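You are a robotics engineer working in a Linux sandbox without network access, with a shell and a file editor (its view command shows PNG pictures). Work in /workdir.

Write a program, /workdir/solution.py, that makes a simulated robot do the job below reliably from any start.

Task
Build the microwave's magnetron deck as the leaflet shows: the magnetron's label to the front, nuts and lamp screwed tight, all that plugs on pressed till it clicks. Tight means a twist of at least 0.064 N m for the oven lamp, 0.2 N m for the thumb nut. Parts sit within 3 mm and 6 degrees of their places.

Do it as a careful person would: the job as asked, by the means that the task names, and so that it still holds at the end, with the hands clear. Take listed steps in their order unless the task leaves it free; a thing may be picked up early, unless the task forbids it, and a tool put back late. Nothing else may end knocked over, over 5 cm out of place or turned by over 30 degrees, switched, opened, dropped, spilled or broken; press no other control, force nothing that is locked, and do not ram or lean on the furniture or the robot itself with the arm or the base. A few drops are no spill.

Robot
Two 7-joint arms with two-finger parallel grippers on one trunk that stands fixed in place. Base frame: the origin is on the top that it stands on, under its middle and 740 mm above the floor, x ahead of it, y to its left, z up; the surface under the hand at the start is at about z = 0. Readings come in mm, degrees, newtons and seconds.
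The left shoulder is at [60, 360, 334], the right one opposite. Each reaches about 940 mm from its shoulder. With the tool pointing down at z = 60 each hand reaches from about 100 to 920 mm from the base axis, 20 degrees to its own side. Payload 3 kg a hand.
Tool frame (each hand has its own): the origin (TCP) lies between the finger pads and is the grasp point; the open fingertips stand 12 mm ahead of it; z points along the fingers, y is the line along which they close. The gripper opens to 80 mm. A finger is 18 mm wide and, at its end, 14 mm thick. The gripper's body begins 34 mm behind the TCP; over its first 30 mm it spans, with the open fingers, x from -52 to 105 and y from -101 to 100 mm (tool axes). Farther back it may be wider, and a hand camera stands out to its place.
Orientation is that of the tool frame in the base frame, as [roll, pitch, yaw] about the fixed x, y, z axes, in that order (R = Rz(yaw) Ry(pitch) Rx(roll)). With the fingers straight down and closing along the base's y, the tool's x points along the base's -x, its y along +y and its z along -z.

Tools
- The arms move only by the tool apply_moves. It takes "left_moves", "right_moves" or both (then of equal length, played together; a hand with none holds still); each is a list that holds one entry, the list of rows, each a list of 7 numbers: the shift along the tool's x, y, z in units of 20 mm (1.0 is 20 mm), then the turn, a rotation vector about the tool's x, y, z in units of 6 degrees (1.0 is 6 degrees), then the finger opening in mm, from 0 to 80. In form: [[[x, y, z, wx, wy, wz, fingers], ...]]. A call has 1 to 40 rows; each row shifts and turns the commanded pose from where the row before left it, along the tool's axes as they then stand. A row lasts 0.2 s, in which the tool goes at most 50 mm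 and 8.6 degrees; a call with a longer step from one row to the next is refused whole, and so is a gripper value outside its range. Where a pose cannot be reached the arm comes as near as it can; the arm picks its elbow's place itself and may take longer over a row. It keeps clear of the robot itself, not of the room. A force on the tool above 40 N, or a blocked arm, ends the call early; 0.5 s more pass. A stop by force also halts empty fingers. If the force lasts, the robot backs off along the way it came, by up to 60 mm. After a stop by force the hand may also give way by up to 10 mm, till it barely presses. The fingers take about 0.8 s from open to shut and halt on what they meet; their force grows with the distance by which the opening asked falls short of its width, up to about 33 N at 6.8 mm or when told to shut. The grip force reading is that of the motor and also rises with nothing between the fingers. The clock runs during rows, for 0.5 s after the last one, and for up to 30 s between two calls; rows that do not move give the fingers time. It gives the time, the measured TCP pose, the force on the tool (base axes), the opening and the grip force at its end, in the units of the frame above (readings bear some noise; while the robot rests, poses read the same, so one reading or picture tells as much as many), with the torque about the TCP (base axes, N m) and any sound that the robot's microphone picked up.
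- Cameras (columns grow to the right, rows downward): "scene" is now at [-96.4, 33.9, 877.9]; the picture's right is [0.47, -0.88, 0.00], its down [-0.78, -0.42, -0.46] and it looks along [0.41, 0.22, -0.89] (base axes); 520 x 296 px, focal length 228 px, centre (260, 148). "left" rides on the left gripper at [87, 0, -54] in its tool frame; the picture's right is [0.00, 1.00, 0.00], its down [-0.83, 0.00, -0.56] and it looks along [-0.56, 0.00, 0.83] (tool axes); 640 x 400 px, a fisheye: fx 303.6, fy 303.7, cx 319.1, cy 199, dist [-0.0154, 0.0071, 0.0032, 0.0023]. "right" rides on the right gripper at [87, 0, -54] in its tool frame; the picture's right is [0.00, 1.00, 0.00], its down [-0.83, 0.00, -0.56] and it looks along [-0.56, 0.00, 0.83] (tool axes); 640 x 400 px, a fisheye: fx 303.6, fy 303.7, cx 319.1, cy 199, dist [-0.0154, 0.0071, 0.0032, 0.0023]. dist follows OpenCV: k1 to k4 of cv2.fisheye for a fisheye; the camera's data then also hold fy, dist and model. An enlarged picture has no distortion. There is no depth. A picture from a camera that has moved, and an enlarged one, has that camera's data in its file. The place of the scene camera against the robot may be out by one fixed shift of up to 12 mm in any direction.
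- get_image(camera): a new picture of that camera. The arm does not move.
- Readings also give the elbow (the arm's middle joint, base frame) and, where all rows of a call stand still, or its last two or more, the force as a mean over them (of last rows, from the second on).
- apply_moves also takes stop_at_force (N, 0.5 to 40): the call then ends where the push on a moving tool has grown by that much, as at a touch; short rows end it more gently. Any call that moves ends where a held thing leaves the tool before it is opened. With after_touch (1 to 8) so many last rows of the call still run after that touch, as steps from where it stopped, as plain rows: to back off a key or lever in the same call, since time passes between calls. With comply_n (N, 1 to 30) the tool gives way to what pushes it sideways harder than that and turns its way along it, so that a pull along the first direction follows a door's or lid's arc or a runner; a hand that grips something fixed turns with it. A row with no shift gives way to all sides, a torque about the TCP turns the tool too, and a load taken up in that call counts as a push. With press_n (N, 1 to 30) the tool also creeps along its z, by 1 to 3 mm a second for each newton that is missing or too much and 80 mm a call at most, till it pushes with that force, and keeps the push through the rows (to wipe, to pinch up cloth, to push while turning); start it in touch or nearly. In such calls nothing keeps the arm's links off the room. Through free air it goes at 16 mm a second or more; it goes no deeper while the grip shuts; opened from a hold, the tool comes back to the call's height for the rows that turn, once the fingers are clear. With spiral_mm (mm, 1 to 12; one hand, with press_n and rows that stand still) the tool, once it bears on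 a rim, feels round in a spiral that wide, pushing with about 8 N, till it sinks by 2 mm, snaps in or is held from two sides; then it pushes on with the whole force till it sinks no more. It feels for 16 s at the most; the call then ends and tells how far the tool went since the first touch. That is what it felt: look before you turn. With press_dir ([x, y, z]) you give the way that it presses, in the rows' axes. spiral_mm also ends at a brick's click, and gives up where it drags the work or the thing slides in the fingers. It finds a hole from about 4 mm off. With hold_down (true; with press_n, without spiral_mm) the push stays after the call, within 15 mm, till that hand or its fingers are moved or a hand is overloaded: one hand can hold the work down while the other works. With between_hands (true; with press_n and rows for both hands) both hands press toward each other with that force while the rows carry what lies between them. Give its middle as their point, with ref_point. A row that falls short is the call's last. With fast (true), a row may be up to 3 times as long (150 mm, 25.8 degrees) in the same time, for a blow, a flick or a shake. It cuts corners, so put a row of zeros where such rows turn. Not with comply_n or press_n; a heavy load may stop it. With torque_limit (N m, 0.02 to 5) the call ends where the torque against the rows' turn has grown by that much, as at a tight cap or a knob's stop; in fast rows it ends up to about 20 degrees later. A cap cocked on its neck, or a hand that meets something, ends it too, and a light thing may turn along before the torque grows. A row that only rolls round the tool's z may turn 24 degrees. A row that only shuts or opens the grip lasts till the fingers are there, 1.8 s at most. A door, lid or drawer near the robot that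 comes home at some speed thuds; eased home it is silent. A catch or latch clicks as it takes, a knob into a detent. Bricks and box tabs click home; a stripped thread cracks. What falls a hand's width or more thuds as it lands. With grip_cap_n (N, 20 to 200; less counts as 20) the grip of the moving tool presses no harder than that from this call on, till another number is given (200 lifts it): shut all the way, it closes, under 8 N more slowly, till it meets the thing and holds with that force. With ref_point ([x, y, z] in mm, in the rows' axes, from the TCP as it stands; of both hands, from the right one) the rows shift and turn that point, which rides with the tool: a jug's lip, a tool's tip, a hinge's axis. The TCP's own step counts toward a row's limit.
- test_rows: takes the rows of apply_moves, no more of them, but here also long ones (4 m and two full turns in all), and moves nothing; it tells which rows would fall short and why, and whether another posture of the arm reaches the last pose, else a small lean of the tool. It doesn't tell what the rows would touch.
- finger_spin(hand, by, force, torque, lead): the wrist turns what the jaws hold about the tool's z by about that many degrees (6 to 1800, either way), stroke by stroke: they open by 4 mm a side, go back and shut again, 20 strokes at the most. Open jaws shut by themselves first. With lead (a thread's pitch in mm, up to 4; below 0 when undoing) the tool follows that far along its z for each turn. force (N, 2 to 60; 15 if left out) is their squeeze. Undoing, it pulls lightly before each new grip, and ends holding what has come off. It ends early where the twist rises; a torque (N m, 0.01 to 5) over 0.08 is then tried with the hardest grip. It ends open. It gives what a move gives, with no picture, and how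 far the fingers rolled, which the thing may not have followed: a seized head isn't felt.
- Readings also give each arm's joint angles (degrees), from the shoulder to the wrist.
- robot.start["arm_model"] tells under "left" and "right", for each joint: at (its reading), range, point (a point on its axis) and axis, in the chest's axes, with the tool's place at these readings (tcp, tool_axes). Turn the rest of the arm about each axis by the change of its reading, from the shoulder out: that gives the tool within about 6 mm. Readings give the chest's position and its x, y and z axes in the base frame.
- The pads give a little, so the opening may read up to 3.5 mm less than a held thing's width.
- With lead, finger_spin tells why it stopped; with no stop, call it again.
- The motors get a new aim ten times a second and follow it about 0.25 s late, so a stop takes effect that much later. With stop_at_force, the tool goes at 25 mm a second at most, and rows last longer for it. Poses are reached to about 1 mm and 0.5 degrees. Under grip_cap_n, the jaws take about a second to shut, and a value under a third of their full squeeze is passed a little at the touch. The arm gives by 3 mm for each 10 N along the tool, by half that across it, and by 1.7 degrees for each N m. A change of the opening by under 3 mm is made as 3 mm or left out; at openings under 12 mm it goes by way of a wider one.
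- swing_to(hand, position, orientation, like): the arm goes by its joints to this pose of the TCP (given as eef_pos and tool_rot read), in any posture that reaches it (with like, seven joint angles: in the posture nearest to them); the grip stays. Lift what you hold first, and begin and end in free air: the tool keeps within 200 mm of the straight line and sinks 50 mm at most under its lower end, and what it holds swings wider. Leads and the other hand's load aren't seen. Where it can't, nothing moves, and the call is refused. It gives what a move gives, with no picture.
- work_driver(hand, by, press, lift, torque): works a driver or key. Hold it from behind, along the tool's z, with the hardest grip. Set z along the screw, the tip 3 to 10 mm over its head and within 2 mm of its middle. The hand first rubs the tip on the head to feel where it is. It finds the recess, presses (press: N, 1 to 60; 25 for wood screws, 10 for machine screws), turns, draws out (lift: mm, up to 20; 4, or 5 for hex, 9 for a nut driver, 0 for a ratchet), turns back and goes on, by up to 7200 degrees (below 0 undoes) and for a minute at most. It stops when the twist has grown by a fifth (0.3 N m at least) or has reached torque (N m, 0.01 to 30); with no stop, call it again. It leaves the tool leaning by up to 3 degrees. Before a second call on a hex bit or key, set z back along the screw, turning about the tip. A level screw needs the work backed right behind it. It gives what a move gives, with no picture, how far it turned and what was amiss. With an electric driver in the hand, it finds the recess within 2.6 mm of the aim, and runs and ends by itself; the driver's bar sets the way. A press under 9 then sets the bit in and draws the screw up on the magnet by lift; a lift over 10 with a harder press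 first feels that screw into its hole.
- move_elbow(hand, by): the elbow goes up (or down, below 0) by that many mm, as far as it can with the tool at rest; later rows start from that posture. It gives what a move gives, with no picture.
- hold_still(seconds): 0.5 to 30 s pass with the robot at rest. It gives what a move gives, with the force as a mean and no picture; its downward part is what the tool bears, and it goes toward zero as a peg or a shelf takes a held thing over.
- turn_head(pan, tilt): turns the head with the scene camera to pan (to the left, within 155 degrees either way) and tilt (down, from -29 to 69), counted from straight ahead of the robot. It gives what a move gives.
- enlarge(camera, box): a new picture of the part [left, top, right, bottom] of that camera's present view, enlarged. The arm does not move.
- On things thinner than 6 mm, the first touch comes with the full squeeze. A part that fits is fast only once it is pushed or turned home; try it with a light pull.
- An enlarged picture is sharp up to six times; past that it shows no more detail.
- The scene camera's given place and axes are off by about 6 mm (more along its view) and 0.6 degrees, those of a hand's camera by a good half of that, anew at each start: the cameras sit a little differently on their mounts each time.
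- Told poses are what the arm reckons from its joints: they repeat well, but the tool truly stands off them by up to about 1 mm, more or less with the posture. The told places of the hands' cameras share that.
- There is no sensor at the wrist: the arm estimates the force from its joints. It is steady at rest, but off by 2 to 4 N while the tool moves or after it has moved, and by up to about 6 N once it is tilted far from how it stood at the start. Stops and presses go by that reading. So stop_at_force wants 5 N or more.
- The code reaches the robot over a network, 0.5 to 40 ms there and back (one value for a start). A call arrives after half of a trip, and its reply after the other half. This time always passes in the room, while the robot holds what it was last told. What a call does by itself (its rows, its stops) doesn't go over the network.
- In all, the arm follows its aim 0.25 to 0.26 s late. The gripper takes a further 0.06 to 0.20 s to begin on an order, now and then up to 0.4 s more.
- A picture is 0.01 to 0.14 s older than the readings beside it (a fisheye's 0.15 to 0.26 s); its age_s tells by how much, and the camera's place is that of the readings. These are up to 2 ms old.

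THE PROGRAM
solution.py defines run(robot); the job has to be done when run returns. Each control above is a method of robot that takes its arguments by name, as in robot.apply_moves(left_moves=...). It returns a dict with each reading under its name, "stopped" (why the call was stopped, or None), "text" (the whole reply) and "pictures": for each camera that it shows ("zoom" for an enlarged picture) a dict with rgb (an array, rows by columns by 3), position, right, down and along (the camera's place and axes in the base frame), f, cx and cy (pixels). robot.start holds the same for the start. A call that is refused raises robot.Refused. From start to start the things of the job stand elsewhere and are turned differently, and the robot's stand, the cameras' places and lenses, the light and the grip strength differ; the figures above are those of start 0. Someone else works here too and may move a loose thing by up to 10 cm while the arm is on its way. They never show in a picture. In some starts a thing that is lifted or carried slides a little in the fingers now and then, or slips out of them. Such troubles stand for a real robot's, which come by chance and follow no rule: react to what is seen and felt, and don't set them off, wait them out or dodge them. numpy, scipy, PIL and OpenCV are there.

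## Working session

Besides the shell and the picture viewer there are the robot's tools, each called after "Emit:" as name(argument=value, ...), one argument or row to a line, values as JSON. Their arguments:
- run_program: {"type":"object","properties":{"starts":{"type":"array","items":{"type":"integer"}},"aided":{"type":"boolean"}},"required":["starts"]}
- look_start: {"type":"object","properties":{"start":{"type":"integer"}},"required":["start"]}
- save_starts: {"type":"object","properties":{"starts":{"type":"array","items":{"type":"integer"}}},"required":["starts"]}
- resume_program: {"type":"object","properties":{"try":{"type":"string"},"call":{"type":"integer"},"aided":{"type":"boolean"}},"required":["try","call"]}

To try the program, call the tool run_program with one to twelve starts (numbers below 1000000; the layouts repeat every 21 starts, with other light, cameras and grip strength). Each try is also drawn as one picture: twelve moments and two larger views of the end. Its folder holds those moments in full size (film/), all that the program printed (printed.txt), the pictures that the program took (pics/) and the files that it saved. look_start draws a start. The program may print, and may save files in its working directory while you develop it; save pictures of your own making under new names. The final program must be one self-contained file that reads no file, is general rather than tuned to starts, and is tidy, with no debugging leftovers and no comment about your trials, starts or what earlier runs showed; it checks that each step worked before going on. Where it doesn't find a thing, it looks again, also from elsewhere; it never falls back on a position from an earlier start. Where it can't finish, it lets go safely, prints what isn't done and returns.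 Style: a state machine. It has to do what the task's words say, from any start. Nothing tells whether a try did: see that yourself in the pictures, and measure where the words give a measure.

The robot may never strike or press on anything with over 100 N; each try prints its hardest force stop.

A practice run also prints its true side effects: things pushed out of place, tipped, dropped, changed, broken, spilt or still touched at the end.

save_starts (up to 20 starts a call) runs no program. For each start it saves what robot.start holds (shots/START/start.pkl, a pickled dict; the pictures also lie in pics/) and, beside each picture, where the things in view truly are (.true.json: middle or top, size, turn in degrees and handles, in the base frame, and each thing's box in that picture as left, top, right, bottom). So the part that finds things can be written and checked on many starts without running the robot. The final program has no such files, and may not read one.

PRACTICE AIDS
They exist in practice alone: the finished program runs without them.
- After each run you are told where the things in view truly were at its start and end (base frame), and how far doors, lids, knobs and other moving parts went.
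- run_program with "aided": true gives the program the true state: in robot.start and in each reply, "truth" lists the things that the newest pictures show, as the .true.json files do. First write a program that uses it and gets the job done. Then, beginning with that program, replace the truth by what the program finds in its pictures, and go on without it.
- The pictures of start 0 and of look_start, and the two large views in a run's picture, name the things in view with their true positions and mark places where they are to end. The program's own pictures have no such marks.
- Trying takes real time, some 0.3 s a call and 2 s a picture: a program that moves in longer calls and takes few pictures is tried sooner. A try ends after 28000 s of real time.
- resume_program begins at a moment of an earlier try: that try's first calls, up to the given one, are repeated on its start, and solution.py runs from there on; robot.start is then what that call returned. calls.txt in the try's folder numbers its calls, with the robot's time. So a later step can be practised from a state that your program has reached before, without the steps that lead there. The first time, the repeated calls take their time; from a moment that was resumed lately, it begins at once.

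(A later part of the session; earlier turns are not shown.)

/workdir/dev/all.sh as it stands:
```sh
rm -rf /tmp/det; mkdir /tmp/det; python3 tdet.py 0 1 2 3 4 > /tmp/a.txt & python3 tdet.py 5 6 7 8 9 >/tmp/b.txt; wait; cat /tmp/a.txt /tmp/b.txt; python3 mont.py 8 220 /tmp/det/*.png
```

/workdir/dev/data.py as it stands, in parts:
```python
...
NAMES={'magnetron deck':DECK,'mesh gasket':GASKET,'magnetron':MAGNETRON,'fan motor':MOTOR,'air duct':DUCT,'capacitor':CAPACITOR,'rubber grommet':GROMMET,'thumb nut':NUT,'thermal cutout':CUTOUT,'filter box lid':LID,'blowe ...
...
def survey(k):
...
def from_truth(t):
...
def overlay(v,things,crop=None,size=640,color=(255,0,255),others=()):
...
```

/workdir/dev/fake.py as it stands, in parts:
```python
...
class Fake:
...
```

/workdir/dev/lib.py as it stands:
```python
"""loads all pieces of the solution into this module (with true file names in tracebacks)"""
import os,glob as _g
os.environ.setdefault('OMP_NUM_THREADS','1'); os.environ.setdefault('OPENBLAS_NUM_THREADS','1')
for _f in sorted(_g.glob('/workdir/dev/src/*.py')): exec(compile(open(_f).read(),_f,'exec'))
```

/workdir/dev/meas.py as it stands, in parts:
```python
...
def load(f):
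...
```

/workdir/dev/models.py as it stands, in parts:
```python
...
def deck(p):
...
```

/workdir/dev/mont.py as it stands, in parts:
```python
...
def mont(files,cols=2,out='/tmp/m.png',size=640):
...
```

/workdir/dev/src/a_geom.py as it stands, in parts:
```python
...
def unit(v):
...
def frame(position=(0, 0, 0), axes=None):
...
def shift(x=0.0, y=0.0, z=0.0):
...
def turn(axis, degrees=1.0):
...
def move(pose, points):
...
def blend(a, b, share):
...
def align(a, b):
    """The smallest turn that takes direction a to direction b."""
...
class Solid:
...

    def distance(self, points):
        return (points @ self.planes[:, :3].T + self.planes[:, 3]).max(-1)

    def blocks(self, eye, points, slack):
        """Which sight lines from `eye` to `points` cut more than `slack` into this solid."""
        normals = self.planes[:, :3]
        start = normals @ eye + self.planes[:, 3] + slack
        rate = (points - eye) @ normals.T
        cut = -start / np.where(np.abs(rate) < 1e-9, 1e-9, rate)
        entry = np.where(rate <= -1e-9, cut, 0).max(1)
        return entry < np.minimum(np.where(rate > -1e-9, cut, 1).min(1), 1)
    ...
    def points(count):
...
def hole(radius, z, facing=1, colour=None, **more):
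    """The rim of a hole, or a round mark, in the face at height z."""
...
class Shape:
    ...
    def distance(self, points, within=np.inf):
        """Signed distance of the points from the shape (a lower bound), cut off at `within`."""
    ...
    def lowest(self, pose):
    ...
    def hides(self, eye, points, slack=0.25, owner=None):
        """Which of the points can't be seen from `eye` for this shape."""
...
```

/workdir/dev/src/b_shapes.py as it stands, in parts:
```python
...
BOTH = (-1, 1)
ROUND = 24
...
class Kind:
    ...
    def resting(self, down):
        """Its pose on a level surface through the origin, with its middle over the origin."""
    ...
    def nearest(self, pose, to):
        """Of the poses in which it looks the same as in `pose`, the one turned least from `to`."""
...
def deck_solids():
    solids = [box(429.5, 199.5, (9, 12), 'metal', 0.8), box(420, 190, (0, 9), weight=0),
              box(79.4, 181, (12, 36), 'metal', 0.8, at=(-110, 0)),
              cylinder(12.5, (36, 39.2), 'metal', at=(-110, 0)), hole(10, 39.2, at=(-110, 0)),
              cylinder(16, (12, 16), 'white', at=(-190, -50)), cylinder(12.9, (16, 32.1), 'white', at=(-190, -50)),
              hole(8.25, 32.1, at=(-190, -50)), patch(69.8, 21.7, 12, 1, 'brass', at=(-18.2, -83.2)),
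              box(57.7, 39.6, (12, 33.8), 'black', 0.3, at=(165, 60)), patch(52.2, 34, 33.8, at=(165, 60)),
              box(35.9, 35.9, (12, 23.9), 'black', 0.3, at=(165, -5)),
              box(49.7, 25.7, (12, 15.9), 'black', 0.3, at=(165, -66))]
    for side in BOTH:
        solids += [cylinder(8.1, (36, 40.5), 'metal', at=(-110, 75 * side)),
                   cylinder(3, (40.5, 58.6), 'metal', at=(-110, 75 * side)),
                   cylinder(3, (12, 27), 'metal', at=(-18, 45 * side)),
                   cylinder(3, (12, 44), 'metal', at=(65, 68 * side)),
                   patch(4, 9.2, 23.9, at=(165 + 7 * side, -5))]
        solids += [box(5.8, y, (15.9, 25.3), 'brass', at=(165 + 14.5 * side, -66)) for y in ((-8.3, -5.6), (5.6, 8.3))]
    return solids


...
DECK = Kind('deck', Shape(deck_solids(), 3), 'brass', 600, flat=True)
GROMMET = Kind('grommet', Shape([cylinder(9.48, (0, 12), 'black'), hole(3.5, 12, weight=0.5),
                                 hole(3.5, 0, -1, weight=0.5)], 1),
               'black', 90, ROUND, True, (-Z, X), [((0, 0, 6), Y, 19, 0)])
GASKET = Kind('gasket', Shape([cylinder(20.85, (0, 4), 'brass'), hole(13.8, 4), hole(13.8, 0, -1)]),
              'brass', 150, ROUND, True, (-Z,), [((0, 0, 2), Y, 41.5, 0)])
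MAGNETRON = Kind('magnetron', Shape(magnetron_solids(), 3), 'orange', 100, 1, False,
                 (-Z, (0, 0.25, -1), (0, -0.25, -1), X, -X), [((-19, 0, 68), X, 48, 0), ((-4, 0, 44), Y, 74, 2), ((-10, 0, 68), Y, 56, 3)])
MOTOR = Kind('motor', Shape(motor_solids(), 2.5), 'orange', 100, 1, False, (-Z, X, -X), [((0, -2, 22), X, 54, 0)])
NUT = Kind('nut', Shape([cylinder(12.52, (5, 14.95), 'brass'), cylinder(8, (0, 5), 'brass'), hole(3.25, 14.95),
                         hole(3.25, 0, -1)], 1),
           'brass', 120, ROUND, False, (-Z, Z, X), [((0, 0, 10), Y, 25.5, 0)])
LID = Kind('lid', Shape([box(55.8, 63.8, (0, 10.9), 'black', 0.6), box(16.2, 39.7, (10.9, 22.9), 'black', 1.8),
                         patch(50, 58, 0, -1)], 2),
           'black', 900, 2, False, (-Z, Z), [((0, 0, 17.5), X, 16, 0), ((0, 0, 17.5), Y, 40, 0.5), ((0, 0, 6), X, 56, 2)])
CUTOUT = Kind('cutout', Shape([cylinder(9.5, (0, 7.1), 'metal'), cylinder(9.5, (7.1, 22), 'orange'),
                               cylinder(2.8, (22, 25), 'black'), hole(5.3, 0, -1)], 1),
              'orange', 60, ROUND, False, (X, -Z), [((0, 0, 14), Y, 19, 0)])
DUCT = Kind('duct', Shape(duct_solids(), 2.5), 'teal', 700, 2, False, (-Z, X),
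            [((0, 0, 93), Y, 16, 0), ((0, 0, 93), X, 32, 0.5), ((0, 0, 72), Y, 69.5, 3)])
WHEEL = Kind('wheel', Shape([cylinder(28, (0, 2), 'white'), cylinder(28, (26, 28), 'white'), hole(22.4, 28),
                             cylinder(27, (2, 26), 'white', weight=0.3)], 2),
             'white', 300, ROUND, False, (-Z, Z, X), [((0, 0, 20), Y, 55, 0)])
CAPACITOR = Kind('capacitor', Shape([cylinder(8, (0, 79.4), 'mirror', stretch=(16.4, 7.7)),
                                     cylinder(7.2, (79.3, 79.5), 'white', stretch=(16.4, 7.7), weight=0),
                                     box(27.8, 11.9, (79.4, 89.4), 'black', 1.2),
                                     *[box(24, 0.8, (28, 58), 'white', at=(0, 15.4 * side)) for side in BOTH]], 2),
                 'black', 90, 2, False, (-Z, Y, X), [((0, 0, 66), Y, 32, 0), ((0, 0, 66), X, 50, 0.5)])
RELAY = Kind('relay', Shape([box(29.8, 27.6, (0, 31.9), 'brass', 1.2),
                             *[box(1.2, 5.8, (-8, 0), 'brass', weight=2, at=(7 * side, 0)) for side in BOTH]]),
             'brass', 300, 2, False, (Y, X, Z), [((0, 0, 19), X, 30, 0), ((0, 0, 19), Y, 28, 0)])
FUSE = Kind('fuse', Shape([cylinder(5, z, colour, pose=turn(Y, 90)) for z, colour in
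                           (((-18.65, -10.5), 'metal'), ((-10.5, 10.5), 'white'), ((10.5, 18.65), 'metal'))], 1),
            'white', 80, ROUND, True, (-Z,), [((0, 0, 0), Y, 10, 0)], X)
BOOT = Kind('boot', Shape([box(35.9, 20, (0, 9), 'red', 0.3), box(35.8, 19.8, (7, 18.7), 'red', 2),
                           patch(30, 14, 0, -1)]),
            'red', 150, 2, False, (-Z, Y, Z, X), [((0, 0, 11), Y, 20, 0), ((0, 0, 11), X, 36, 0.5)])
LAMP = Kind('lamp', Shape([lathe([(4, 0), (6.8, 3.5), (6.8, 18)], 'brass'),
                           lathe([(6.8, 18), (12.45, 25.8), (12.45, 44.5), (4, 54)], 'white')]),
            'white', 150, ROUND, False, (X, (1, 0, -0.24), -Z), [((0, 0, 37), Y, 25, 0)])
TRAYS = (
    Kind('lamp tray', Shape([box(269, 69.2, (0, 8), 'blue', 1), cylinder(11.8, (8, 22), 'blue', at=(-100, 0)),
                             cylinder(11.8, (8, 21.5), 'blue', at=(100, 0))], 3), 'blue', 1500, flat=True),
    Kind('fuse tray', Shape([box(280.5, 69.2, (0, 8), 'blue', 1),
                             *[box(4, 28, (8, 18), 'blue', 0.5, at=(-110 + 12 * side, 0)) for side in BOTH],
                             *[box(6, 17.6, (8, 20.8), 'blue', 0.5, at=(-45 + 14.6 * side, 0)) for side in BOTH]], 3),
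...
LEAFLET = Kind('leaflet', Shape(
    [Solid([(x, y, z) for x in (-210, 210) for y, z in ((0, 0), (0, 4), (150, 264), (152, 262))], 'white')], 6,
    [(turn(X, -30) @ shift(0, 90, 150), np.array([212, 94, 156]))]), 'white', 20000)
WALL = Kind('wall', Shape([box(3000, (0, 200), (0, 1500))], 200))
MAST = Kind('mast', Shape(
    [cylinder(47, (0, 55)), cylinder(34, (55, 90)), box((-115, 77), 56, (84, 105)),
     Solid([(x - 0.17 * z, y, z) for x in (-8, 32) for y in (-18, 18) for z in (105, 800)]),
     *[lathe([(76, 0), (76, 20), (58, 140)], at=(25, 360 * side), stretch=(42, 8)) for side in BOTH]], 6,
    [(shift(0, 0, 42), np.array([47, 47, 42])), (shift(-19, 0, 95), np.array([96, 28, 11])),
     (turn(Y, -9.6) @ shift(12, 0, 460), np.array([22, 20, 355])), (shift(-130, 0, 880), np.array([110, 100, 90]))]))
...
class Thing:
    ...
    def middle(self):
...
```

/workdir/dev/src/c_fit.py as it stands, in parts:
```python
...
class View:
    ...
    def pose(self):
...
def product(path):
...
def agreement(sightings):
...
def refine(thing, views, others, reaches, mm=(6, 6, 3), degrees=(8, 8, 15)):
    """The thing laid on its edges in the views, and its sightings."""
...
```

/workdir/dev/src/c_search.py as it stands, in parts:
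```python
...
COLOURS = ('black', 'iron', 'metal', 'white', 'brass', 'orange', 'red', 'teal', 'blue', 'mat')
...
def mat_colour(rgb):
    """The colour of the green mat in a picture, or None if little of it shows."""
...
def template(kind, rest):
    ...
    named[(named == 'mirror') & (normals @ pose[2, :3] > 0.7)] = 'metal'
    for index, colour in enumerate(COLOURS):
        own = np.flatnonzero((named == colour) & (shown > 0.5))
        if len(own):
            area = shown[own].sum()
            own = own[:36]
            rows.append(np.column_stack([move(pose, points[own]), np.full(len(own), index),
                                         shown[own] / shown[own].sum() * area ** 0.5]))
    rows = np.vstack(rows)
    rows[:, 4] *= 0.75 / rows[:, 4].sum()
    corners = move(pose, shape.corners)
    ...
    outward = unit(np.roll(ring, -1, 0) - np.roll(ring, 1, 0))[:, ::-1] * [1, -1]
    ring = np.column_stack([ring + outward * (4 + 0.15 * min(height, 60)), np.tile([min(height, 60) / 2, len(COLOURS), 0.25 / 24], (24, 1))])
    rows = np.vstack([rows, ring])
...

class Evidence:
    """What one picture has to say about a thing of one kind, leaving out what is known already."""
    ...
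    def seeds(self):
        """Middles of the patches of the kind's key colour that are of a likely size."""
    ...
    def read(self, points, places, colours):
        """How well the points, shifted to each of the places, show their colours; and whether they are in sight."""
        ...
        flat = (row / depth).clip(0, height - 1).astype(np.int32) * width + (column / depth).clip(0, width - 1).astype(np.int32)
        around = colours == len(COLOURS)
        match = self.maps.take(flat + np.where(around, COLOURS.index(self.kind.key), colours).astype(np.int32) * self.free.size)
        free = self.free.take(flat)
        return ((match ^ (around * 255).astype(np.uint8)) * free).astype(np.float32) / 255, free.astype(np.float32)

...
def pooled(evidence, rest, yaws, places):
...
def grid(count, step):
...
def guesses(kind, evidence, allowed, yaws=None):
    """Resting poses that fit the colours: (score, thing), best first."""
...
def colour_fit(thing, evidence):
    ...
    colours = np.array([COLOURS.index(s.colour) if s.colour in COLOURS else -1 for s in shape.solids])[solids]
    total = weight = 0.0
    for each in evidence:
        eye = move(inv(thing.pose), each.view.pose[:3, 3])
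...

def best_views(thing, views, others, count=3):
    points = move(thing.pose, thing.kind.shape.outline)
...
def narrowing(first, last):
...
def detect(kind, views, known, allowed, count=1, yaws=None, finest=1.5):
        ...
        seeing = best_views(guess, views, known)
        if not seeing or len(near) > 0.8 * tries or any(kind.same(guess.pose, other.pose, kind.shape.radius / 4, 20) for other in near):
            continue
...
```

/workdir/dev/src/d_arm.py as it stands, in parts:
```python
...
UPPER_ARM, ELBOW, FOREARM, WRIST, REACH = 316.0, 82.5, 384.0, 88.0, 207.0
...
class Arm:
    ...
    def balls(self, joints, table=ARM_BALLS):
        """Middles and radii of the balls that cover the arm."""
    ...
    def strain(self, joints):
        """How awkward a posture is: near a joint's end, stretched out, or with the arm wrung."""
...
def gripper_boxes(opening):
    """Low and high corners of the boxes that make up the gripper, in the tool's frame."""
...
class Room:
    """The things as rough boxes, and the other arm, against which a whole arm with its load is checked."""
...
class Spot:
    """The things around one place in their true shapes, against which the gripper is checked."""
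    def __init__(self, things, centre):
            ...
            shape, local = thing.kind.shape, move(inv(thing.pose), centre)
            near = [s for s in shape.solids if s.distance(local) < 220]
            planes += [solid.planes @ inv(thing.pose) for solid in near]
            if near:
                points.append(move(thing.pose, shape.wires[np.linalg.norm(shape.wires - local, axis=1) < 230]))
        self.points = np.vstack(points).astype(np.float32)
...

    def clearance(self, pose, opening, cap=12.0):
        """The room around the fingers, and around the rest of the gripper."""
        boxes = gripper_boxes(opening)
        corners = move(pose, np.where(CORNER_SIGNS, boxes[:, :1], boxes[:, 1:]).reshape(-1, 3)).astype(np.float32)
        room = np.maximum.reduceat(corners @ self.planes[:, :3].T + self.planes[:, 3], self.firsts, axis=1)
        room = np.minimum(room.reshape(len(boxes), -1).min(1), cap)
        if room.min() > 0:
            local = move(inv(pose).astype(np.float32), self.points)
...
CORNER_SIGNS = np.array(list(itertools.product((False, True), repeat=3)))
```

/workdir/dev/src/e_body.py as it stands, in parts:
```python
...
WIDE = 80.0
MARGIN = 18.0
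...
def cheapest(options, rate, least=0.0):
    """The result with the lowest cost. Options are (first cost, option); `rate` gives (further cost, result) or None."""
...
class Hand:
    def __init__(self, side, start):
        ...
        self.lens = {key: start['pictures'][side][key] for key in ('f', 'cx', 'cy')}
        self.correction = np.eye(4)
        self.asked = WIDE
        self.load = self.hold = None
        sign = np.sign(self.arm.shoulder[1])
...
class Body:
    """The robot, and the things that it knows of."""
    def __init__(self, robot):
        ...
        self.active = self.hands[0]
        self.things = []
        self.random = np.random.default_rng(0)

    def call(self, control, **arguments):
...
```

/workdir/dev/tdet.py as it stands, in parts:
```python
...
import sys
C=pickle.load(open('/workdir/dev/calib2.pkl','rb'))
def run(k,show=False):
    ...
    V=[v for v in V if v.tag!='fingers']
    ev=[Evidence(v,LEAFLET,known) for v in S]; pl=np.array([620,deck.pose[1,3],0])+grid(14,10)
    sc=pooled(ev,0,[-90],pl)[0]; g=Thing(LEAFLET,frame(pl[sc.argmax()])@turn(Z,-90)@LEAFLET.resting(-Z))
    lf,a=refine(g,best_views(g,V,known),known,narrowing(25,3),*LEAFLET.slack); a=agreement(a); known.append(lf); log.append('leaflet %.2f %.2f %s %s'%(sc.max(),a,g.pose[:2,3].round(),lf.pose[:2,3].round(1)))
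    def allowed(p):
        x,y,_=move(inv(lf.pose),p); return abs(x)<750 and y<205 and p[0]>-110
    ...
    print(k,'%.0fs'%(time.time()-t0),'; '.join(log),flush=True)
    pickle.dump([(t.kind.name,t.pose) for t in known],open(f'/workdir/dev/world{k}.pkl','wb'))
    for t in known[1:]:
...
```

```bash
cd /workdir/dev; cat > t1.py <<'E'
from data import *
import sys
C=pickle.load(open('/workdir/dev/calib2.pkl','rb'))
K={k.name:k for k in list(NAMES.values())+list(TRAYS)+[LEAFLET,MAST]}; ims=[]
for a in sys.argv[1:]:
    k,name=a.split(':'); k=int(k); kind=K[name]; V,hs,T=survey(k)
    for s,h in hs.items(): h.mat=np.median([c for v in V if v.hand is h for c in [mat_colour(v.rgb)] if c is not None],0); h.correction=C[k][0][s]
    W=[Thing(K[n],p) for n,p in pickle.load(open(f'world{k}.pkl','rb'))]; known=W[:[t.kind for t in W].index(kind)]; V=[v for v in V if v.tag!='fingers']
    t=[x for x in T if NAMES[x['name']] is kind][0]; print(k,t); th=from_truth(t)
    ev=[Evidence(v,kind,known) for v in V]; print([len(e.seeds()) for e in ev])
    for s,g in guesses(kind,ev,lambda p:p[0]<700)[:7]:
        r,S=refine(g,best_views(g,V,known),known,narrowing(2.5+kind.shape.radius/10,1.5),*kind.slack)
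        print(round(s,2),g.middle.round(),g.pose[:3,2].round(1),'->',r.middle.round(),r.pose[:3,2].round(2),round(agreement(S),2))
    ims+=[overlay(v,[],th,250) for v in best_views(th,V,known,3)]
mont(ims,6,size=250)
E
python3 t1.py 5:capacitor 8:capacitor 0:relay 1:magnetron
```

```text
5 {'name': 'capacitor', 'centre': [448.0, -417.0, 45.0], 'size': [50.0, 32.0, 89.0], 'yaw': 23.0, 'tilt': 0, 'foot_top_z': [0.0, 89.0]}
[8, 6, 4, 0, 1, 4, 7, 2, 6, 6, 2, 1, 8, 2, 4, 7]
0.9 [352. 163.  32.] [-1. -0.  0.] -> [353. 168.  37.] [-1.   -0.03  0.05] 0.19
0.9 [291. 125.  36.] [0.6 0.8 0. ] -> [292. 127.  36.] [0.64 0.76 0.03] 0.05
0.9 [350. 157.  32.] [-1.   0.1  0. ] -> [353. 152.  37.] [-1.    0.04  0.05] 0.15
0.89 [339. 188.  32.] [-0.7 -0.7  0. ] -> [339. 189.  32.] [-0.68 -0.74 -0.01] 0.03
0.89 [335. 192.  32.] [-0.6 -0.8  0. ] -> [336. 194.  31.] [-0.62 -0.78 -0.04] 0.04
0.89 [349. 178.  32.] [-0.9 -0.4  0. ] -> [351. 179.  33.] [-0.89 -0.45 -0.01] 0.05
0.89 [291. 124.  36.] [0.6 0.8 0. ] -> [294. 125.  36.] [0.6  0.8  0.05] 0.04
8 {'name': 'capacitor', 'centre': [544.0, -317.0, 45.0], 'size': [50.0, 32.0, 89.0], 'yaw': 121.0, 'tilt': 0, 'foot_top_z': [0.0, 89.0]}
[4, 3, 5, 4, 1, 2, 3, 0, 6, 7, 2, 0, 10, 1, 4, 3]
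0.88 [344.  96.  32.] [-0.8 -0.6  0. ] -> [345.  95.  31.] [-0.83 -0.56 -0.05] 0.06
0.88 [292.  36.  32.] [0.5 0.9 0. ] -> [294.  37.  35.] [ 0.57  0.82 -0.01] 0.06
0.87 [338. 103.  32.] [-0.7 -0.7  0. ] -> [339. 104.  32.] [-0.71 -0.7  -0.1 ] 0.06
0.87 [345.  60.  32.] [-0.9  0.3  0. ] -> [346.  58.  32.] [-0.94  0.33 -0.02] 0.07
0.87 [256. 994.  16.] [-1.   0.2  0. ] -> [ 255. 1000.   13.] [-0.96  0.22  0.15] 0.13
0.87 [251. 989.  16.] [-0.9  0.4  0. ] -> [252. 993.  14.] [-0.93  0.37 -0.09] 0.1
0.87 [277.  45.  32.] [0.8 0.6 0. ] -> [274.  44.  38.] [0.84 0.54 0.  ] 0.06
0 {'name': 'power relay', 'centre': [484.0, 175.0, 19.0], 'size': [30.0, 28.0, 40.0], 'yaw': -132.0, 'tilt': 98, 'foot_top_z': [0.0, 38.0]}
[1, 0, 2, 2, 5, 6, 2, 4, 3, 0, 1, 5, 1, 2, 2, 1]
0.9 [479. 180.  14.] [ 0.8 -0.6  0. ] -> [477. 180.  18.] [ 0.75 -0.64  0.14] 0.44
0.9 [483. 175.  14.] [-0.7  0.7  0. ] -> [483. 175.  18.] [-0.74  0.67  0.02] 0.44
0.89 [483. 175.  14.] [-0.7  0.7  0. ] -> [483. 175.  18.] [-0.74  0.67  0.02] 0.44
0.89 [478. 179.  14.] [ 0.6 -0.8  0. ] -> [480. 181.  14.] [ 0.58 -0.81  0.08] 0.16
0.88 [478. 178.  14.] [0.8 0.6 0. ] -> [476. 177.  17.] [ 0.8   0.61 -0.01] 0.18
0.87 [483. 176.  15.] [-0.9  0.5  0. ] -> [484. 176.  18.] [-0.86  0.5   0.12] 0.4
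0.86 [485. 180.  14.] [-0.6 -0.8  0. ] -> [483. 180.  17.] [-0.62 -0.78  0.09] 0.34
1 {'name': 'magnetron', 'centre': [237.0, 381.0, 54.0], 'size': [86.0, 180.0, 105.0], 'yaw': 84.0, 'tilt': 14, 'foot_top_z': [-20.0, 129.0]}
[1, 2, 3, 3, 3, 2, 1, 1, 1, 0, 2, 1, 0, 1, 1, 0]
0.71 [227. 387.  57.] [0. 0. 1.] -> [230. 382.  51.] [-0.08  0.1   0.99] 0.33
0.71 [236. 384.  53.] [-0.2  0.   1. ] -> [237. 382.  54.] [-0.23  0.1   0.97] 0.51
0.7 [240. 385.  57.] [-0.2  0.   1. ] -> [237. 382.  54.] [-0.23  0.1   0.97] 0.51
0.69 [228. 386.  53.] [0. 0. 1.] -> [235. 382.  53.] [-0.2   0.11  0.97] 0.41
0.58 [219. 390.  53.] [ 0.2 -0.1  1. ] -> [220. 389.  52.] [ 0.24 -0.06  0.97] 0.16
0.56 [219. 389.  53.] [ 0.2 -0.1  1. ] -> [218. 388.  52.] [ 0.27 -0.07  0.96] 0.15
0.5 [258. 383.  67.] [-0.9 -0.4  0. ] -> [256. 383.  69.] [-0.89 -0.45  0.03] 0.1
```

```bash
cd /workdir/dev; python3 - <<'E'
s=open('src/c_search.py').read()
s=s.replace("""    rows = np.vstack(rows)
    rows[:, 4] *= 0.75""","""    main = max(rows, key=lambda group: group[:, 4].sum())[0, 3]
    rows = np.vstack(rows)
    rows[:, 4] *= 0.75""")
s=s.replace("np.tile([min(height, 60) / 2, len(COLOURS), 0.25 / 24], (24, 1))","np.tile([min(height, 60) / 2, ~int(main), 0.25 / 24], (24, 1))")
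s=s.replace("""        around = colours == len(COLOURS)
        match = self.maps.take(flat + np.where(around, COLOURS.index(self.kind.key), colours).astype(np.int32) * self.free.size)
        free = self.free.take(flat)
        return ((match ^ (around * 255).astype(np.uint8)) * free)""","""        match = self.maps.take(flat + np.maximum(colours, ~colours).astype(np.int32) * self.free.size)
        free = self.free.take(flat)
        return ((match ^ ((colours < 0) * 255).astype(np.uint8)) * free)""")
s=s.replace("kind.shape.radius / 4, 20)","kind.shape.radius / 4, 11)")
s=s.rstrip()+'''


def find_leaflet(views, known, deck):
    """The leaflet stands behind the deck and faces the robot."""
    places = deck.middle * [1, 1, 0] + [320, 0, 0] + grid(14, 10)
    place = places[pooled([Evidence(view, LEAFLET, known) for view in views], 0, [-90], places)[0].argmax()]
    fits = []
    for sideways in range(-150, 151, 30):
        guess = Thing(LEAFLET, shift(place[0], deck.middle[1] + sideways) @ turn(Z, -90) @ LEAFLET.resting(-Z))
        leaflet, sightings = refine(guess, best_views(guess, views, known), known, narrowing(25, 4), *LEAFLET.slack)
        fits.append((agreement(sightings), leaflet))
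    return max(fits, key=lambda entry: entry[0])


'''
open('src/c_search.py','w').write(s)
s=open('src/b_shapes.py').read()
s=s.replace("hole(10, 39.2, at=(-110, 0))","hole(10, 39.2, 1, 'dark', at=(-110, 0))").replace("hole(8.25, 32.1, at","hole(8.25, 32.1, 1, 'dark', at")
open('src/b_shapes.py','w').write(s)
s=open('tdet.py').read()
a=s.index("    ev=[Evidence(v,LEAFLET"); b=s.index("    def allowed")
s=s[:a]+"    a,lf=find_leaflet(S,known,deck); known.append(lf); log.append('leaflet %.2f %s'%(a,lf.pose[:2,3].round(1)))\n"+s[b:]
open('tdet.py','w').write(s)
E
bash all.sh | sed 's/nut tray.*tray 0\...; m/m/'
```

```text
0 13s leaflet 0.80 [530.1 249.7]; magnetron 0.51; motor 0.62; duct 0.46; lid 0.54; wheel 0.64; capacitor 0.39; relay 0.43 !!(9.0 t81/98); gasket 0.69; boot 0.54; lamp 0.60; cutout 0.56; fuse 0.75; nut 0.57 0.53 0.45 0.45; grommet 0.72 0.61; magnetron 0.47
1 14s leaflet 0.78 [530.9  49.8]; magnetron 0.45; motor 0.63; duct 0.40; lid 0.49; wheel 0.62; capacitor 0.42; relay 0.55; gasket 0.53; boot 0.42; lamp 0.61; cutout 0.62; fuse 0.63; nut 0.57 0.56 0.56 0.54; grommet 0.68 0.66; magnetron 0.52
2 12s leaflet 0.81 [530.3  48.9]; magnetron 0.52; motor 0.70; duct 0.43; lid 0.53; wheel 0.67; capacitor 0.44; relay 0.57; gasket 0.62; boot 0.50; lamp 0.52; cutout 0.51; fuse 0.66; nut 0.58 0.58 0.57 0.56; grommet 0.71 0.54; magnetron 0.53
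3 12s leaflet 0.81 [531.  250.1]; magnetron 0.49; motor 0.57; duct 0.46; lid 0.53; wheel 0.52; capacitor 0.51; relay 0.57; gasket 0.58; boot 0.63; lamp 0.55; cutout 0.51; fuse 0.69; nut 0.44 0.42 0.41 0.42 !!(3.5 t11/0); grommet 0.65 0.62; magnetron 0.55
4 12s leaflet 0.79 [530.5 149.6]; magnetron 0.49; motor 0.54; duct 0.43; lid 0.56; wheel 0.50; capacitor 0.45; relay 0.56; gasket 0.59; boot 0.49; lamp 0.69; cutout 0.57; fuse 0.61; nut 0.54 0.52 0.50 0.46; grommet 0.71 0.65; magnetron 0.52
5 16s leaflet 0.76 [531.8  48.8]; magnetron 0.52; motor 0.64; duct 0.50; lid 0.61; wheel 0.43; capacitor 0.51 !!(347.3 t106/0); relay 0.34; gasket 0.61; boot 0.62 !!(1.4 t84/90); lamp 0.67; cutout 0.39 !!(4.3 t75/65); fuse 0.59; nut 0.53 0.52 0.52 0.49 [2.1s]; grommet 0.65 0.52; magnetron 0.49
6 13s leaflet 0.82 [530.4 149.9]; magnetron 0.48; motor 0.70; duct 0.46; lid 0.53; wheel 0.58; capacitor 0.48; relay 0.65; gasket 0.65; boot 0.49; lamp 0.57; cutout 0.68; fuse 0.64; nut 0.64 0.61 0.60 0.60; grommet 0.75 0.73; magnetron 0.38
7 11s leaflet 0.83 [530.9  49.9]; magnetron 0.53; motor 0.64; duct 0.41; lid 0.50; wheel 0.57; capacitor 0.50; relay 0.74; gasket 0.62; boot 0.49; lamp 0.67; cutout 0.48; fuse 0.63; nut 0.57 0.57 0.56 0.56; grommet 0.65 0.62; magnetron 0.50
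8 13s leaflet 0.81 [530.8 -49.7]; magnetron 0.49; motor 0.64; duct 0.50; lid 0.59; wheel 0.48; capacitor 0.50; relay 0.57; gasket 0.55; boot 0.58; lamp 0.58; cutout 0.53; fuse 0.68; nut 0.58 0.57 0.55 0.54; grommet 0.62 0.70; magnetron 0.56
9 13s leaflet 0.79 [530.9 249.6]; magnetron 0.40; motor 0.64; duct 0.39; lid 0.54; wheel 0.58; capacitor 0.46; relay 0.60; gasket 0.63; boot 0.68; lamp 0.62; cutout 0.44; fuse 0.74; nut 0.57 0.56 0.45 0.45; grommet 0.70 0.64; magnetron 0.49
```

View /tmp/m.png

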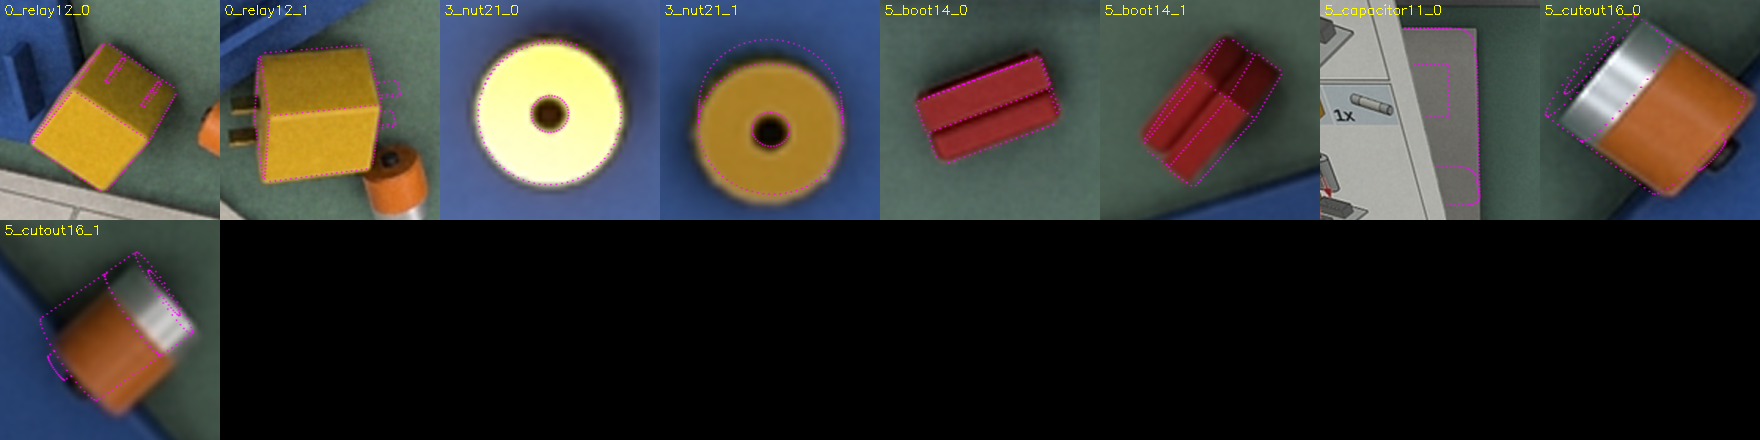

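```bash
cd /workdir/dev
python3 - <<'E'
s=open('src/c_search.py').read()
a=s.index("    total = weight = 0.0\n    for each in evidence:"); b=s.index("def best_views")
s=s[:a]+'''    groups = colours[:, None] == np.unique(colours[colours >= 0])
    total = weight = 0.0
    for each in evidence:
        eye = move(inv(thing.pose), each.view.pose[:3, 3])
        facing = np.maximum((unit(eye - points) * normals).sum(1), 0) * ~shape.hides(eye, points, 0.02, solids)
        match, free = each.read(move(thing.pose, points), np.zeros((1, 3)), np.maximum(colours, 0))
        total, weight = total + (facing * match[0]) @ groups, weight + (facing * free[0]) @ groups
    return float(np.exp(np.average(np.log(0.03 + total / (weight + 1e-6)), weights=weight ** 0.5 + 1e-9)))


'''+s[b:]
open('src/c_search.py','w').write(s)
s=open('src/b_shapes.py').read()
s=s.replace("(150, 264), (152, 262))], 'white')], 6,","(150, 264), (152, 262))], 'white'),\n     box(416, (6, 200), (0, 4), weight=0)], 6,")
open('src/b_shapes.py','w').write(s)
s=open('src/d_arm.py').read()
s=s.replace('''    def clearance(self, pose, opening, cap=12.0):
        """The room around the fingers, and around the rest of the gripper."""
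        boxes = gripper_boxes(opening)
        corners = move(pose, np.where(CORNER_SIGNS, boxes[:, :1], boxes[:, 1:]).reshape(-1, 3)).astype(np.float32)
        room = np.maximum.reduceat(corners @ self.planes[:, :3].T + self.planes[:, 3], self.firsts, axis=1)
        room = np.minimum(room.reshape(len(boxes), -1).min(1), cap)
''','''    def distance(self, points):
        heights = points.astype(np.float32) @ self.planes[:, :3].T + self.planes[:, 3]
        return np.maximum.reduceat(heights, self.firsts, axis=1).min(1)

    def clearance(self, pose, opening, cap=12.0):
        """The room around the fingers, and around the rest of the gripper."""
        boxes = gripper_boxes(opening)
        corners = move(pose, np.where(CORNER_SIGNS, boxes[:, :1], boxes[:, 1:]).reshape(-1, 3))
        room = np.minimum(self.distance(corners).reshape(len(boxes), -1).min(1), cap)
''')
s=s.replace("near = [s for s in shape.solids if s.distance(local) < 220]","near = [s for s in shape.solids if s.distance(local) < 260]").replace("axis=1) < 230]","axis=1) < 260]")
open('src/d_arm.py','w').write(s)
s=open('src/e_body.py').read()
s=s.replace("""        self.correction = np.eye(4)
""","""        self.correction = np.eye(4)
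        self.mat = None
""")
s=s.replace("""        self.things = []
""","""        self.things = []
        self.heard = []
""")
open('src/e_body.py','w').write(s)
E
cat > src/f_plan.py <<'E'
# ---------------------------------------------------------------------------
# Choosing how to hold a thing
# ---------------------------------------------------------------------------

LEANS = (0, 8, 16, 24, 32, 39, 45, 51, 58, 68, 80, 90, 105, 120, 135)
DEPTHS = (2, 5, 8, 11)


@dataclass(eq=False)
class Grip:
    """`tool` is the tool's pose in the thing's frame."""
    tool: np.ndarray
    width: float
    lean: float


@dataclass(eq=False)
class Stance:
    """How a hand gets at a thing: from the posture `joints` in free air, along `way` to the tool's last pose.

    `at` is the thing's pose there, in that one of its like-looking turns to which the grip refers.
    """
    hand: Hand
    joints: np.ndarray
    way: list
    opening: float
    at: np.ndarray


def grips_of(kind):
    """(cost, grip) for each way to hold a thing of this kind."""
    signs = BOTH if kind.fold == 1 else (1,)
    for (middle, axis, width, cost), sign, depth in itertools.product(kind.grips, signs, DEPTHS):
        upright = frame(middle, np.column_stack([np.cross(sign * axis, -Z), sign * axis, -Z]))
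        for lean in {side * degrees for degrees in LEANS for side in BOTH}:
            yield cost + (depth / 8) ** 2 + abs(lean) / 25, Grip(upright @ turn(Y, lean) @ shift(z=-depth), width, lean)


class Site:
    """A thing in one pose, and the ways in which the hands can get at it there.

    `rise` is how far the thing must go straight up to come free.
    """

    def __init__(self, body, thing, pose, rise):
        self.body, self.kind, self.rise = body, thing.kind, rise
        if self.kind.fold == ROUND:
            axis = pose[:3, :3] @ self.kind.axis
            pose = self.kind.nearest(pose, align(self.kind.axis, axis * [1, 1, 0] if abs(axis[2]) < 0.9 else axis)
                                     if self.kind.axis is Z and abs(axis[2]) >= 0.9 else level(pose, self.kind.axis))
        self.poses = pose @ self.kind.turns
        self.others = [other for other in body.things if other is not thing]
        self.here = Thing(self.kind, pose)
        self.spot = Spot(self.others + [self.here], self.here.middle)
        self.around = Spot(self.others, self.here.middle)

    def options(self, grip, hand):
        """(first cost, pose of the thing) for each turn in which this hand may be able to apply the grip."""
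        tools = self.poses @ grip.tool
        wrists = tools[:, :3, 3] - tools[:, :3, 2] * REACH - hand.arm.shoulder
        outward = unit((self.here.middle - hand.arm.shoulder) * [1, 1, 0])
        costs = 2 * (1 + tools[:, 2, 2]) + 12 * tools[:, 2, 1] ** 2 + 0.2 * (1 + tools[:, :3, 0] @ outward)
        possible = (tools[:, 2, 2] < -0.1) & (np.abs(tools[:, 2, 1]) < 0.5) & (np.linalg.norm(wrists, axis=1) < 810)
        return [(costs[k], self.poses[k]) for k in np.flatnonzero(possible)]

    def tightness(self, pose, opening, width):
        """The cost of the gripper's being close to things, or None if it touches them."""
        fingers, rest = self.spot.clearance(pose, opening)
        if fingers < 0.6 or rest < 2.5:
            return None
        fingers = min(fingers, self.around.clearance(pose, width)[0])
        return None if fingers < 0.6 else 1.5 * np.exp((0.6 - fingers) / 1.5) + 3 * np.exp((2.5 - rest) / 3)

    def stance(self, grip, hand):
        """The best (cost, stance) for this grip and hand, or None."""
        other = self.body.other(hand)
        load = move(inv(grip.tool), self.kind.shape.outline)
        room = cache(lambda: Room(self.others + [self.here], hand.arm, other.arm.balls(other.parked), load))

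        def rate(at):
            pose = at @ grip.tool
            for extra, spare in ((0, 15), (0.8, 10), (2, 6)):
                opening = min(WIDE, grip.width + spare)
                tight = self.tightness(pose, opening, grip.width)
                if tight is None:
                    continue
                postures = hand.arm.postures(pose, 4)
                costs = hand.arm.strain(postures) + np.abs(postures - hand.joints).mean(1) / 80
                for k in np.argsort(costs)[:7:3]:
                    if room().clearance(postures[k], with_hand=False)[0] > 8:
                        found = self.way_out(pose, opening, load, postures[k], room())
                        if found:
                            return extra + tight + costs[k] + found[0], Stance(hand, *found[1:], opening, at)
                return None
            return None

        return cheapest(self.options(grip, hand), rate, 0.7)

    def way_out(self, pose, opening, load, joints, room):
        """Cost, posture in free air, and the way from there to the pose; or None."""
        free = shift(z=self.rise) @ pose
        for back in (0, 60, 120):
            way = [frame(unit(-pose[:3, 2] * [1, 1, 0]) * back) @ free, free, pose][not back:]
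            steps = [blend(a, b, share) for a, b in itertools.pairwise(way) for share in (0, 0.5)]
            if any(min(self.spot.clearance(step, opening)) < 0.6 for step in steps):
                continue
            if back and any(self.around.distance(move(step, load)).min() < 2 for step in steps[:2]):
                continue
            posture = joints
            for height in range(30, 200, 30):
                top = shift(z=height) @ way[0]
                if min(*self.spot.clearance(top, opening), self.around.distance(move(top, load)).min()) < 2:
                    break
                before, posture = posture, room.arm.nearest(top, posture)
                if posture is None or np.abs(posture - before).max() > 40:
                    break
                if room.clearance(posture)[0] > MARGIN - 4:
                    return back / 40 + 0.5 * room.arm.strain(posture), posture, [top] + way
        return None


def level(pose, axis):
    """A round thing's pose, turned about its axis till one of its other axes is level."""
    along = pose[:3, :3] @ axis
    sideways = unit(np.cross(Z, along))
    return frame(pose[:3, 3], np.column_stack([along, sideways, np.cross(along, sideways)] if axis is X
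                                              else [np.cross(sideways, along), sideways, along]))


def best_grip(sites, hands, penalty=lambda grip, hand: 0):
    """The cheapest (cost, (grip, stances)) with which one hand can hold the thing at all of the sites, or None."""
    options = []
    for (cost, grip), hand in itertools.product(grips_of(sites[0].kind), hands):
        firsts = [min((first for first, _ in site.options(grip, hand)), default=None) for site in sites]
        if None not in firsts:
            options.append((cost + sum(firsts) + penalty(grip, hand), (grip, hand, sum(firsts))))

    def rate(option):
        grip, hand, counted = option
        found = []
        for site in sites:
            found.append(site.stance(grip, hand))
            if not found[-1]:
                return None
        return sum(cost for cost, _ in found) - counted, (grip, [stance for _, stance in found])

    return cheapest(options, rate, 2.0 * len(sites))


E
python3 - <<'E'
s=open('/workdir/dev/src/f_plan.py').read()
a=s.index("        if self.kind.fold == ROUND:\n            axis"); b=s.index("        self.poses =")
s=s[:a]+"""        if self.kind.fold == ROUND:
            pose = level(pose, self.kind.axis)
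"""+s[b:]
s=s.replace("sideways = unit(np.cross(Z, along))","sideways = unit(np.cross(Z if abs(along[2]) < 0.999 else X, along))")
open('/workdir/dev/src/f_plan.py','w').write(s)
E
cat > src/g_steps.py <<'E'
# ---------------------------------------------------------------------------
# The leaflet's steps
# ---------------------------------------------------------------------------

@dataclass(eq=False)
class Step:
    """A part goes on its base at `seat` (in the base's frame); they first meet with the part `entry` mm higher.

    press: the push in N that makes it click home.  twist: the torque in N m to which it is screwed.
    """
    kind: Kind
    base: Kind
    seat: np.ndarray
    entry: float
    press: float = 0.0
    twist: float = 0.0
    part: Thing = None
    done: bool = False


def leaflet_steps():
    return [*[Step(GROMMET, DECK, shift(65, 68 * side, 12), 32) for side in BOTH],
            Step(GASKET, DECK, shift(-110, 0, 36), 3.2),
            Step(MAGNETRON, DECK, shift(-110, 0, 40.5), 21),
            Step(MOTOR, DECK, shift(65, 0, 24), 20),
            *[Step(NUT, DECK, shift(-110, 75 * side, 43.1), 15.5, twist=0.2) for side in BOTH],
            *[Step(NUT, DECK, shift(65, 68 * side, 27.8), 16.2, twist=0.2) for side in BOTH],
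            Step(LID, MAGNETRON, shift(-19, 0, 75.7), 8, press=20),
            Step(CUTOUT, MAGNETRON, shift(30, 0, 53), 5.6, press=20),
            Step(DUCT, DECK, shift(-18, 0, 12), 15, press=20),
            Step(WHEEL, MOTOR, shift(0, 0, 39.8), 14, press=20),
            Step(RELAY, DECK, shift(165, -5, 24), 8, press=20),
            Step(FUSE, DECK, shift(165, -66, 21.4), 9, press=20),
            Step(CAPACITOR, DECK, shift(165, 60, 12), 22, press=20),
            Step(BOOT, CAPACITOR, shift(0, 0, 79.4), 10, press=20),
            Step(LAMP, DECK, shift(-190, -50, 14), 18, twist=0.064)]


E
cat > tplan.py <<'E'
from data import *
from fake import Fake
import sys
K={k.name:k for k in list(NAMES.values())+list(TRAYS)+[LEAFLET,MAST]}
for k in map(int,sys.argv[1:]):
    b=Body(Fake(k)); b.things=[Thing(K[n],p) for n,p in pickle.load(open(f'world{k}.pkl','rb'))]
    for h in b.hands: h.joints=h.parked
    b.things.append(Thing(WALL,[t for t in b.things if t.kind is LEAFLET][0].pose@shift(y=205)))
    for t in b.things:
        if t.kind.grips:
            low=t.kind.shape.lowest(t.pose)
            if low<0: t.pose=shift(z=-low)@t.pose
    done=[]; out=[]
    for st in leaflet_steps():
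        t0=time.time(); th=[t for t in b.things if t.kind is st.kind and t not in done][0]; base=[t for t in b.things if t.kind is st.base][0]
        seat=base.pose@st.seat; A,B=Site(b,th,th.pose,20),Site(b,th,seat,st.entry+6); r=best_grip([A,B],b.hands)
        if r: c,(g,(p,q))=r; out.append('%s %.0f %s a%d w%d%s%s'%(st.kind.name[:4],c,p.hand.side[0],g.lean,g.width,' back' if len(p.way)>3 else '',' [%.0fs]'%(time.time()-t0) if time.time()-t0>2 else ''))
        else: out.append('%s NONE(%d%d) [%.0fs]'%(st.kind.name[:4],bool(best_grip([A],b.hands)),bool(best_grip([B],b.hands)),time.time()-t0))
        th.pose=seat; done.append(th)
    print(k,'; '.join(out),flush=True)
E
bash all.sh | grep -o '^[0-9] \|[a-z]* 0\...  *!![^;]*' | tr '\n' ' '; timeout 500 python3 tplan.py 0 1 2 3 4 > /tmp/a.txt & timeout 500 python3 tplan.py 5 6 7 8 9 >/tmp/b.txt; wait; cat /tmp/a.txt /tmp/b.txt
```

```text
0  relay 0.44 !!(9.0 t81/98) 1  2  3   0.43 !!(3.5 t11/0) 4  5  boot 0.63 !!(1.4 t84/90) cutout 0.35 !!(4.3 t75/65) 6  7  8  9  0 grom 6 r a-8 w19 [4s]; grom 6 l a0 w19 [5s]; gask 7 r a0 w41 [7s]; magn 8 l a39 w48 [4s]; moto 4 r a0 w54; nut NONE(10) [18s]; nut 6 l a16 w25 [6s]; nut 4 r a0 w25; nut 5 l a0 w25 [3s]; lid 9 l a39 w16; cuto 10 r a68 w19; duct 8 l a45 w16 [4s]; whee 5 l a16 w55 [3s]; rela NONE(11) [1s]; fuse 6 r a0 w10; capa 2 r a0 w32; boot 9 l a-51 w36; lamp NONE(11) [7s]
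1 grom 5 l a0 w19; grom 5 l a0 w19; gask 5 r a0 w41 [5s]; magn 9 r a39 w48; moto 4 l a0 w54; nut 9 r a32 w25 [14s]; nut 5 l a-16 w25 [4s]; nut 5 l a0 w25; nut 5 l a0 w25; lid 4 r a0 w16; cuto 9 l a68 w19; duct 5 l a0 w16; whee 5 l a24 w55 [6s]; rela NONE(11) [1s]; fuse 6 l a-8 w10 [2s]; capa 2 r a0 w32; boot 3 l a0 w36; lamp 18 l a-45 w25
2 grom 5 l a0 w19; grom 4 r a0 w19; gask 5 r a0 w41 [5s]; magn 5 r a-8 w48; moto 5 l a8 w54; nut 8 r a24 w25 [17s]; nut 6 l a-16 w25 [3s]; nut 4 l a0 w25; nut 5 l a0 w25 [2s]; lid 4 r a0 w16; cuto NONE(11) [2s]; duct 6 l a39 w16 [2s]; whee 2 l a0 w55; rela NONE(11) [0s]; fuse 6 l a0 w10; capa 3 l a0 w32; boot 5 l a0 w36; lamp NONE(11) [8s]
3 grom 8 r a32 w19 [13s]; grom 4 r a0 w19; gask 11 l a0 w41 [7s]; magn 6 l a24 w48; moto 4 r a0 w54; nut NONE(10) [14s]; nut 5 l a16 w25 [4s]; nut 4 r a0 w25; nut 5 l a0 w25; lid 7 l a24 w16; cuto 10 r a68 w19 [2s]; duct 7 l a24 w32 [3s]; whee 6 l a32 w55 [12s]; rela NONE(11) [1s]; fuse 7 r a16 w10 [3s]; capa 2 r a0 w32; boot 3 r a-8 w20; lamp NONE(11) [5s]
4 grom 7 l a-16 w19 [3s]; grom 5 l a0 w19; gask 6 r a0 w41 [6s]; magn 6 l a24 w48; moto 4 l a0 w54; nut 12 r a24 w25 [15s]; nut 5 r a16 w25 [3s]; nut 5 l a8 w25 [4s]; nut 3 l a0 w25; lid 8 l a24 w16; cuto 11 l a68 w19; duct 6 l a32 w16; whee 6 l a39 w55 [6s]; rela NONE(01) [0s]; fuse 7 l a0 w10; capa 3 l a0 w32; boot 3 l a0 w20; lamp 9 l a51 w25 [9s]
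5 grom 6 l a-16 w19 [5s]; grom 6 r a0 w19; gask 5 r a0 w41 [5s]; magn 6 r a-24 w48; moto 5 l a-8 w54; nut 8 r a24 w25 [15s]; nut 6 l a-16 w25 [5s]; nut 4 l a0 w25; nut 4 l a0 w25; lid 6 l a8 w16; cuto 11 l a-68 w19 [3s]; duct 6 l a8 w16; whee 2 r a0 w55; rela NONE(11) [1s]; fuse NONE(01) [6s]; capa 3 r a0 w32; boot 8 l a-39 w36; lamp 5 r a-24 w25 [3s]
6 grom 6 l a8 w19 [5s]; grom 4 l a0 w19; gask 6 r a0 w41 [5s]; magn 6 l a32 w48; moto 5 l a0 w54; nut 12 r a32 w25 [12s]; nut 5 l a16 w25 [7s]; nut 5 r a8 w25 [6s]; nut 3 l a0 w25; lid 7 r a-16 w16; cuto NONE(11) [2s]; duct 6 l a32 w16; whee 6 l a39 w55 [9s]; rela NONE(11) [0s]; fuse 7 l a0 w10 [3s]; capa NONE(01) [0s]; boot 3 r a0 w20; lamp NONE(11) [7s]
7 grom 6 l a16 w19 [2s]; grom 7 l a-16 w19; gask 5 r a0 w41 [4s]; magn 7 l a32 w48 [2s]; moto 4 l a0 w54; nut 8 r a24 w25 [14s]; nut 6 l a8 w25 [3s]; nut 5 l a0 w25; nut 5 l a-8 w25 [2s]; lid 8 l a24 w40; cuto NONE(11) [1s]; duct 5 l a0 w16; whee 6 l a32 w55 [8s]; rela NONE(11) [1s]; fuse 6 l a0 w10; capa 4 r a0 w32; boot 5 r a0 w20; lamp 11 l a51 w25 [14s]
8 grom 6 r a8 w19 [4s]; grom 10 r a32 w19 [3s]; gask 5 r a0 w41 [4s]; magn 4 r a0 w48; moto 4 l a0 w54; nut 8 r a32 w25 [10s]; nut 6 r a24 w25 [6s]; nut 5 l a-16 w25 [8s]; nut 5 r a16 w25 [3s]; lid 5 l a0 w16; cuto 10 r a-58 w19; duct 4 l a0 w16; whee 8 l a51 w55 back [7s]; rela NONE(11) [0s]; fuse 7 l a-8 w10 [2s]; capa 3 r a0 w50; boot 6 r a16 w20; lamp 4 r a0 w25
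9 grom 4 r a0 w19; grom 4 r a0 w19; gask 11 l a0 w41 [7s]; magn 6 l a24 w48 [2s]; moto 7 r a32 w54 [3s]; nut NONE(10) [13s]; nut 5 l a-16 w25 [3s]; nut 5 r a8 w25 [5s]; nut 4 r a0 w25; lid 9 l a8 w16; cuto 9 l a-68 w19; duct 8 l a32 w32 [5s]; whee 4 l a16 w55 [3s]; rela NONE(11) [1s]; fuse 6 r a0 w10; capa 3 l a0 w32; boot 3 r a0 w20; lamp 6 l a32 w25 [3s]
```

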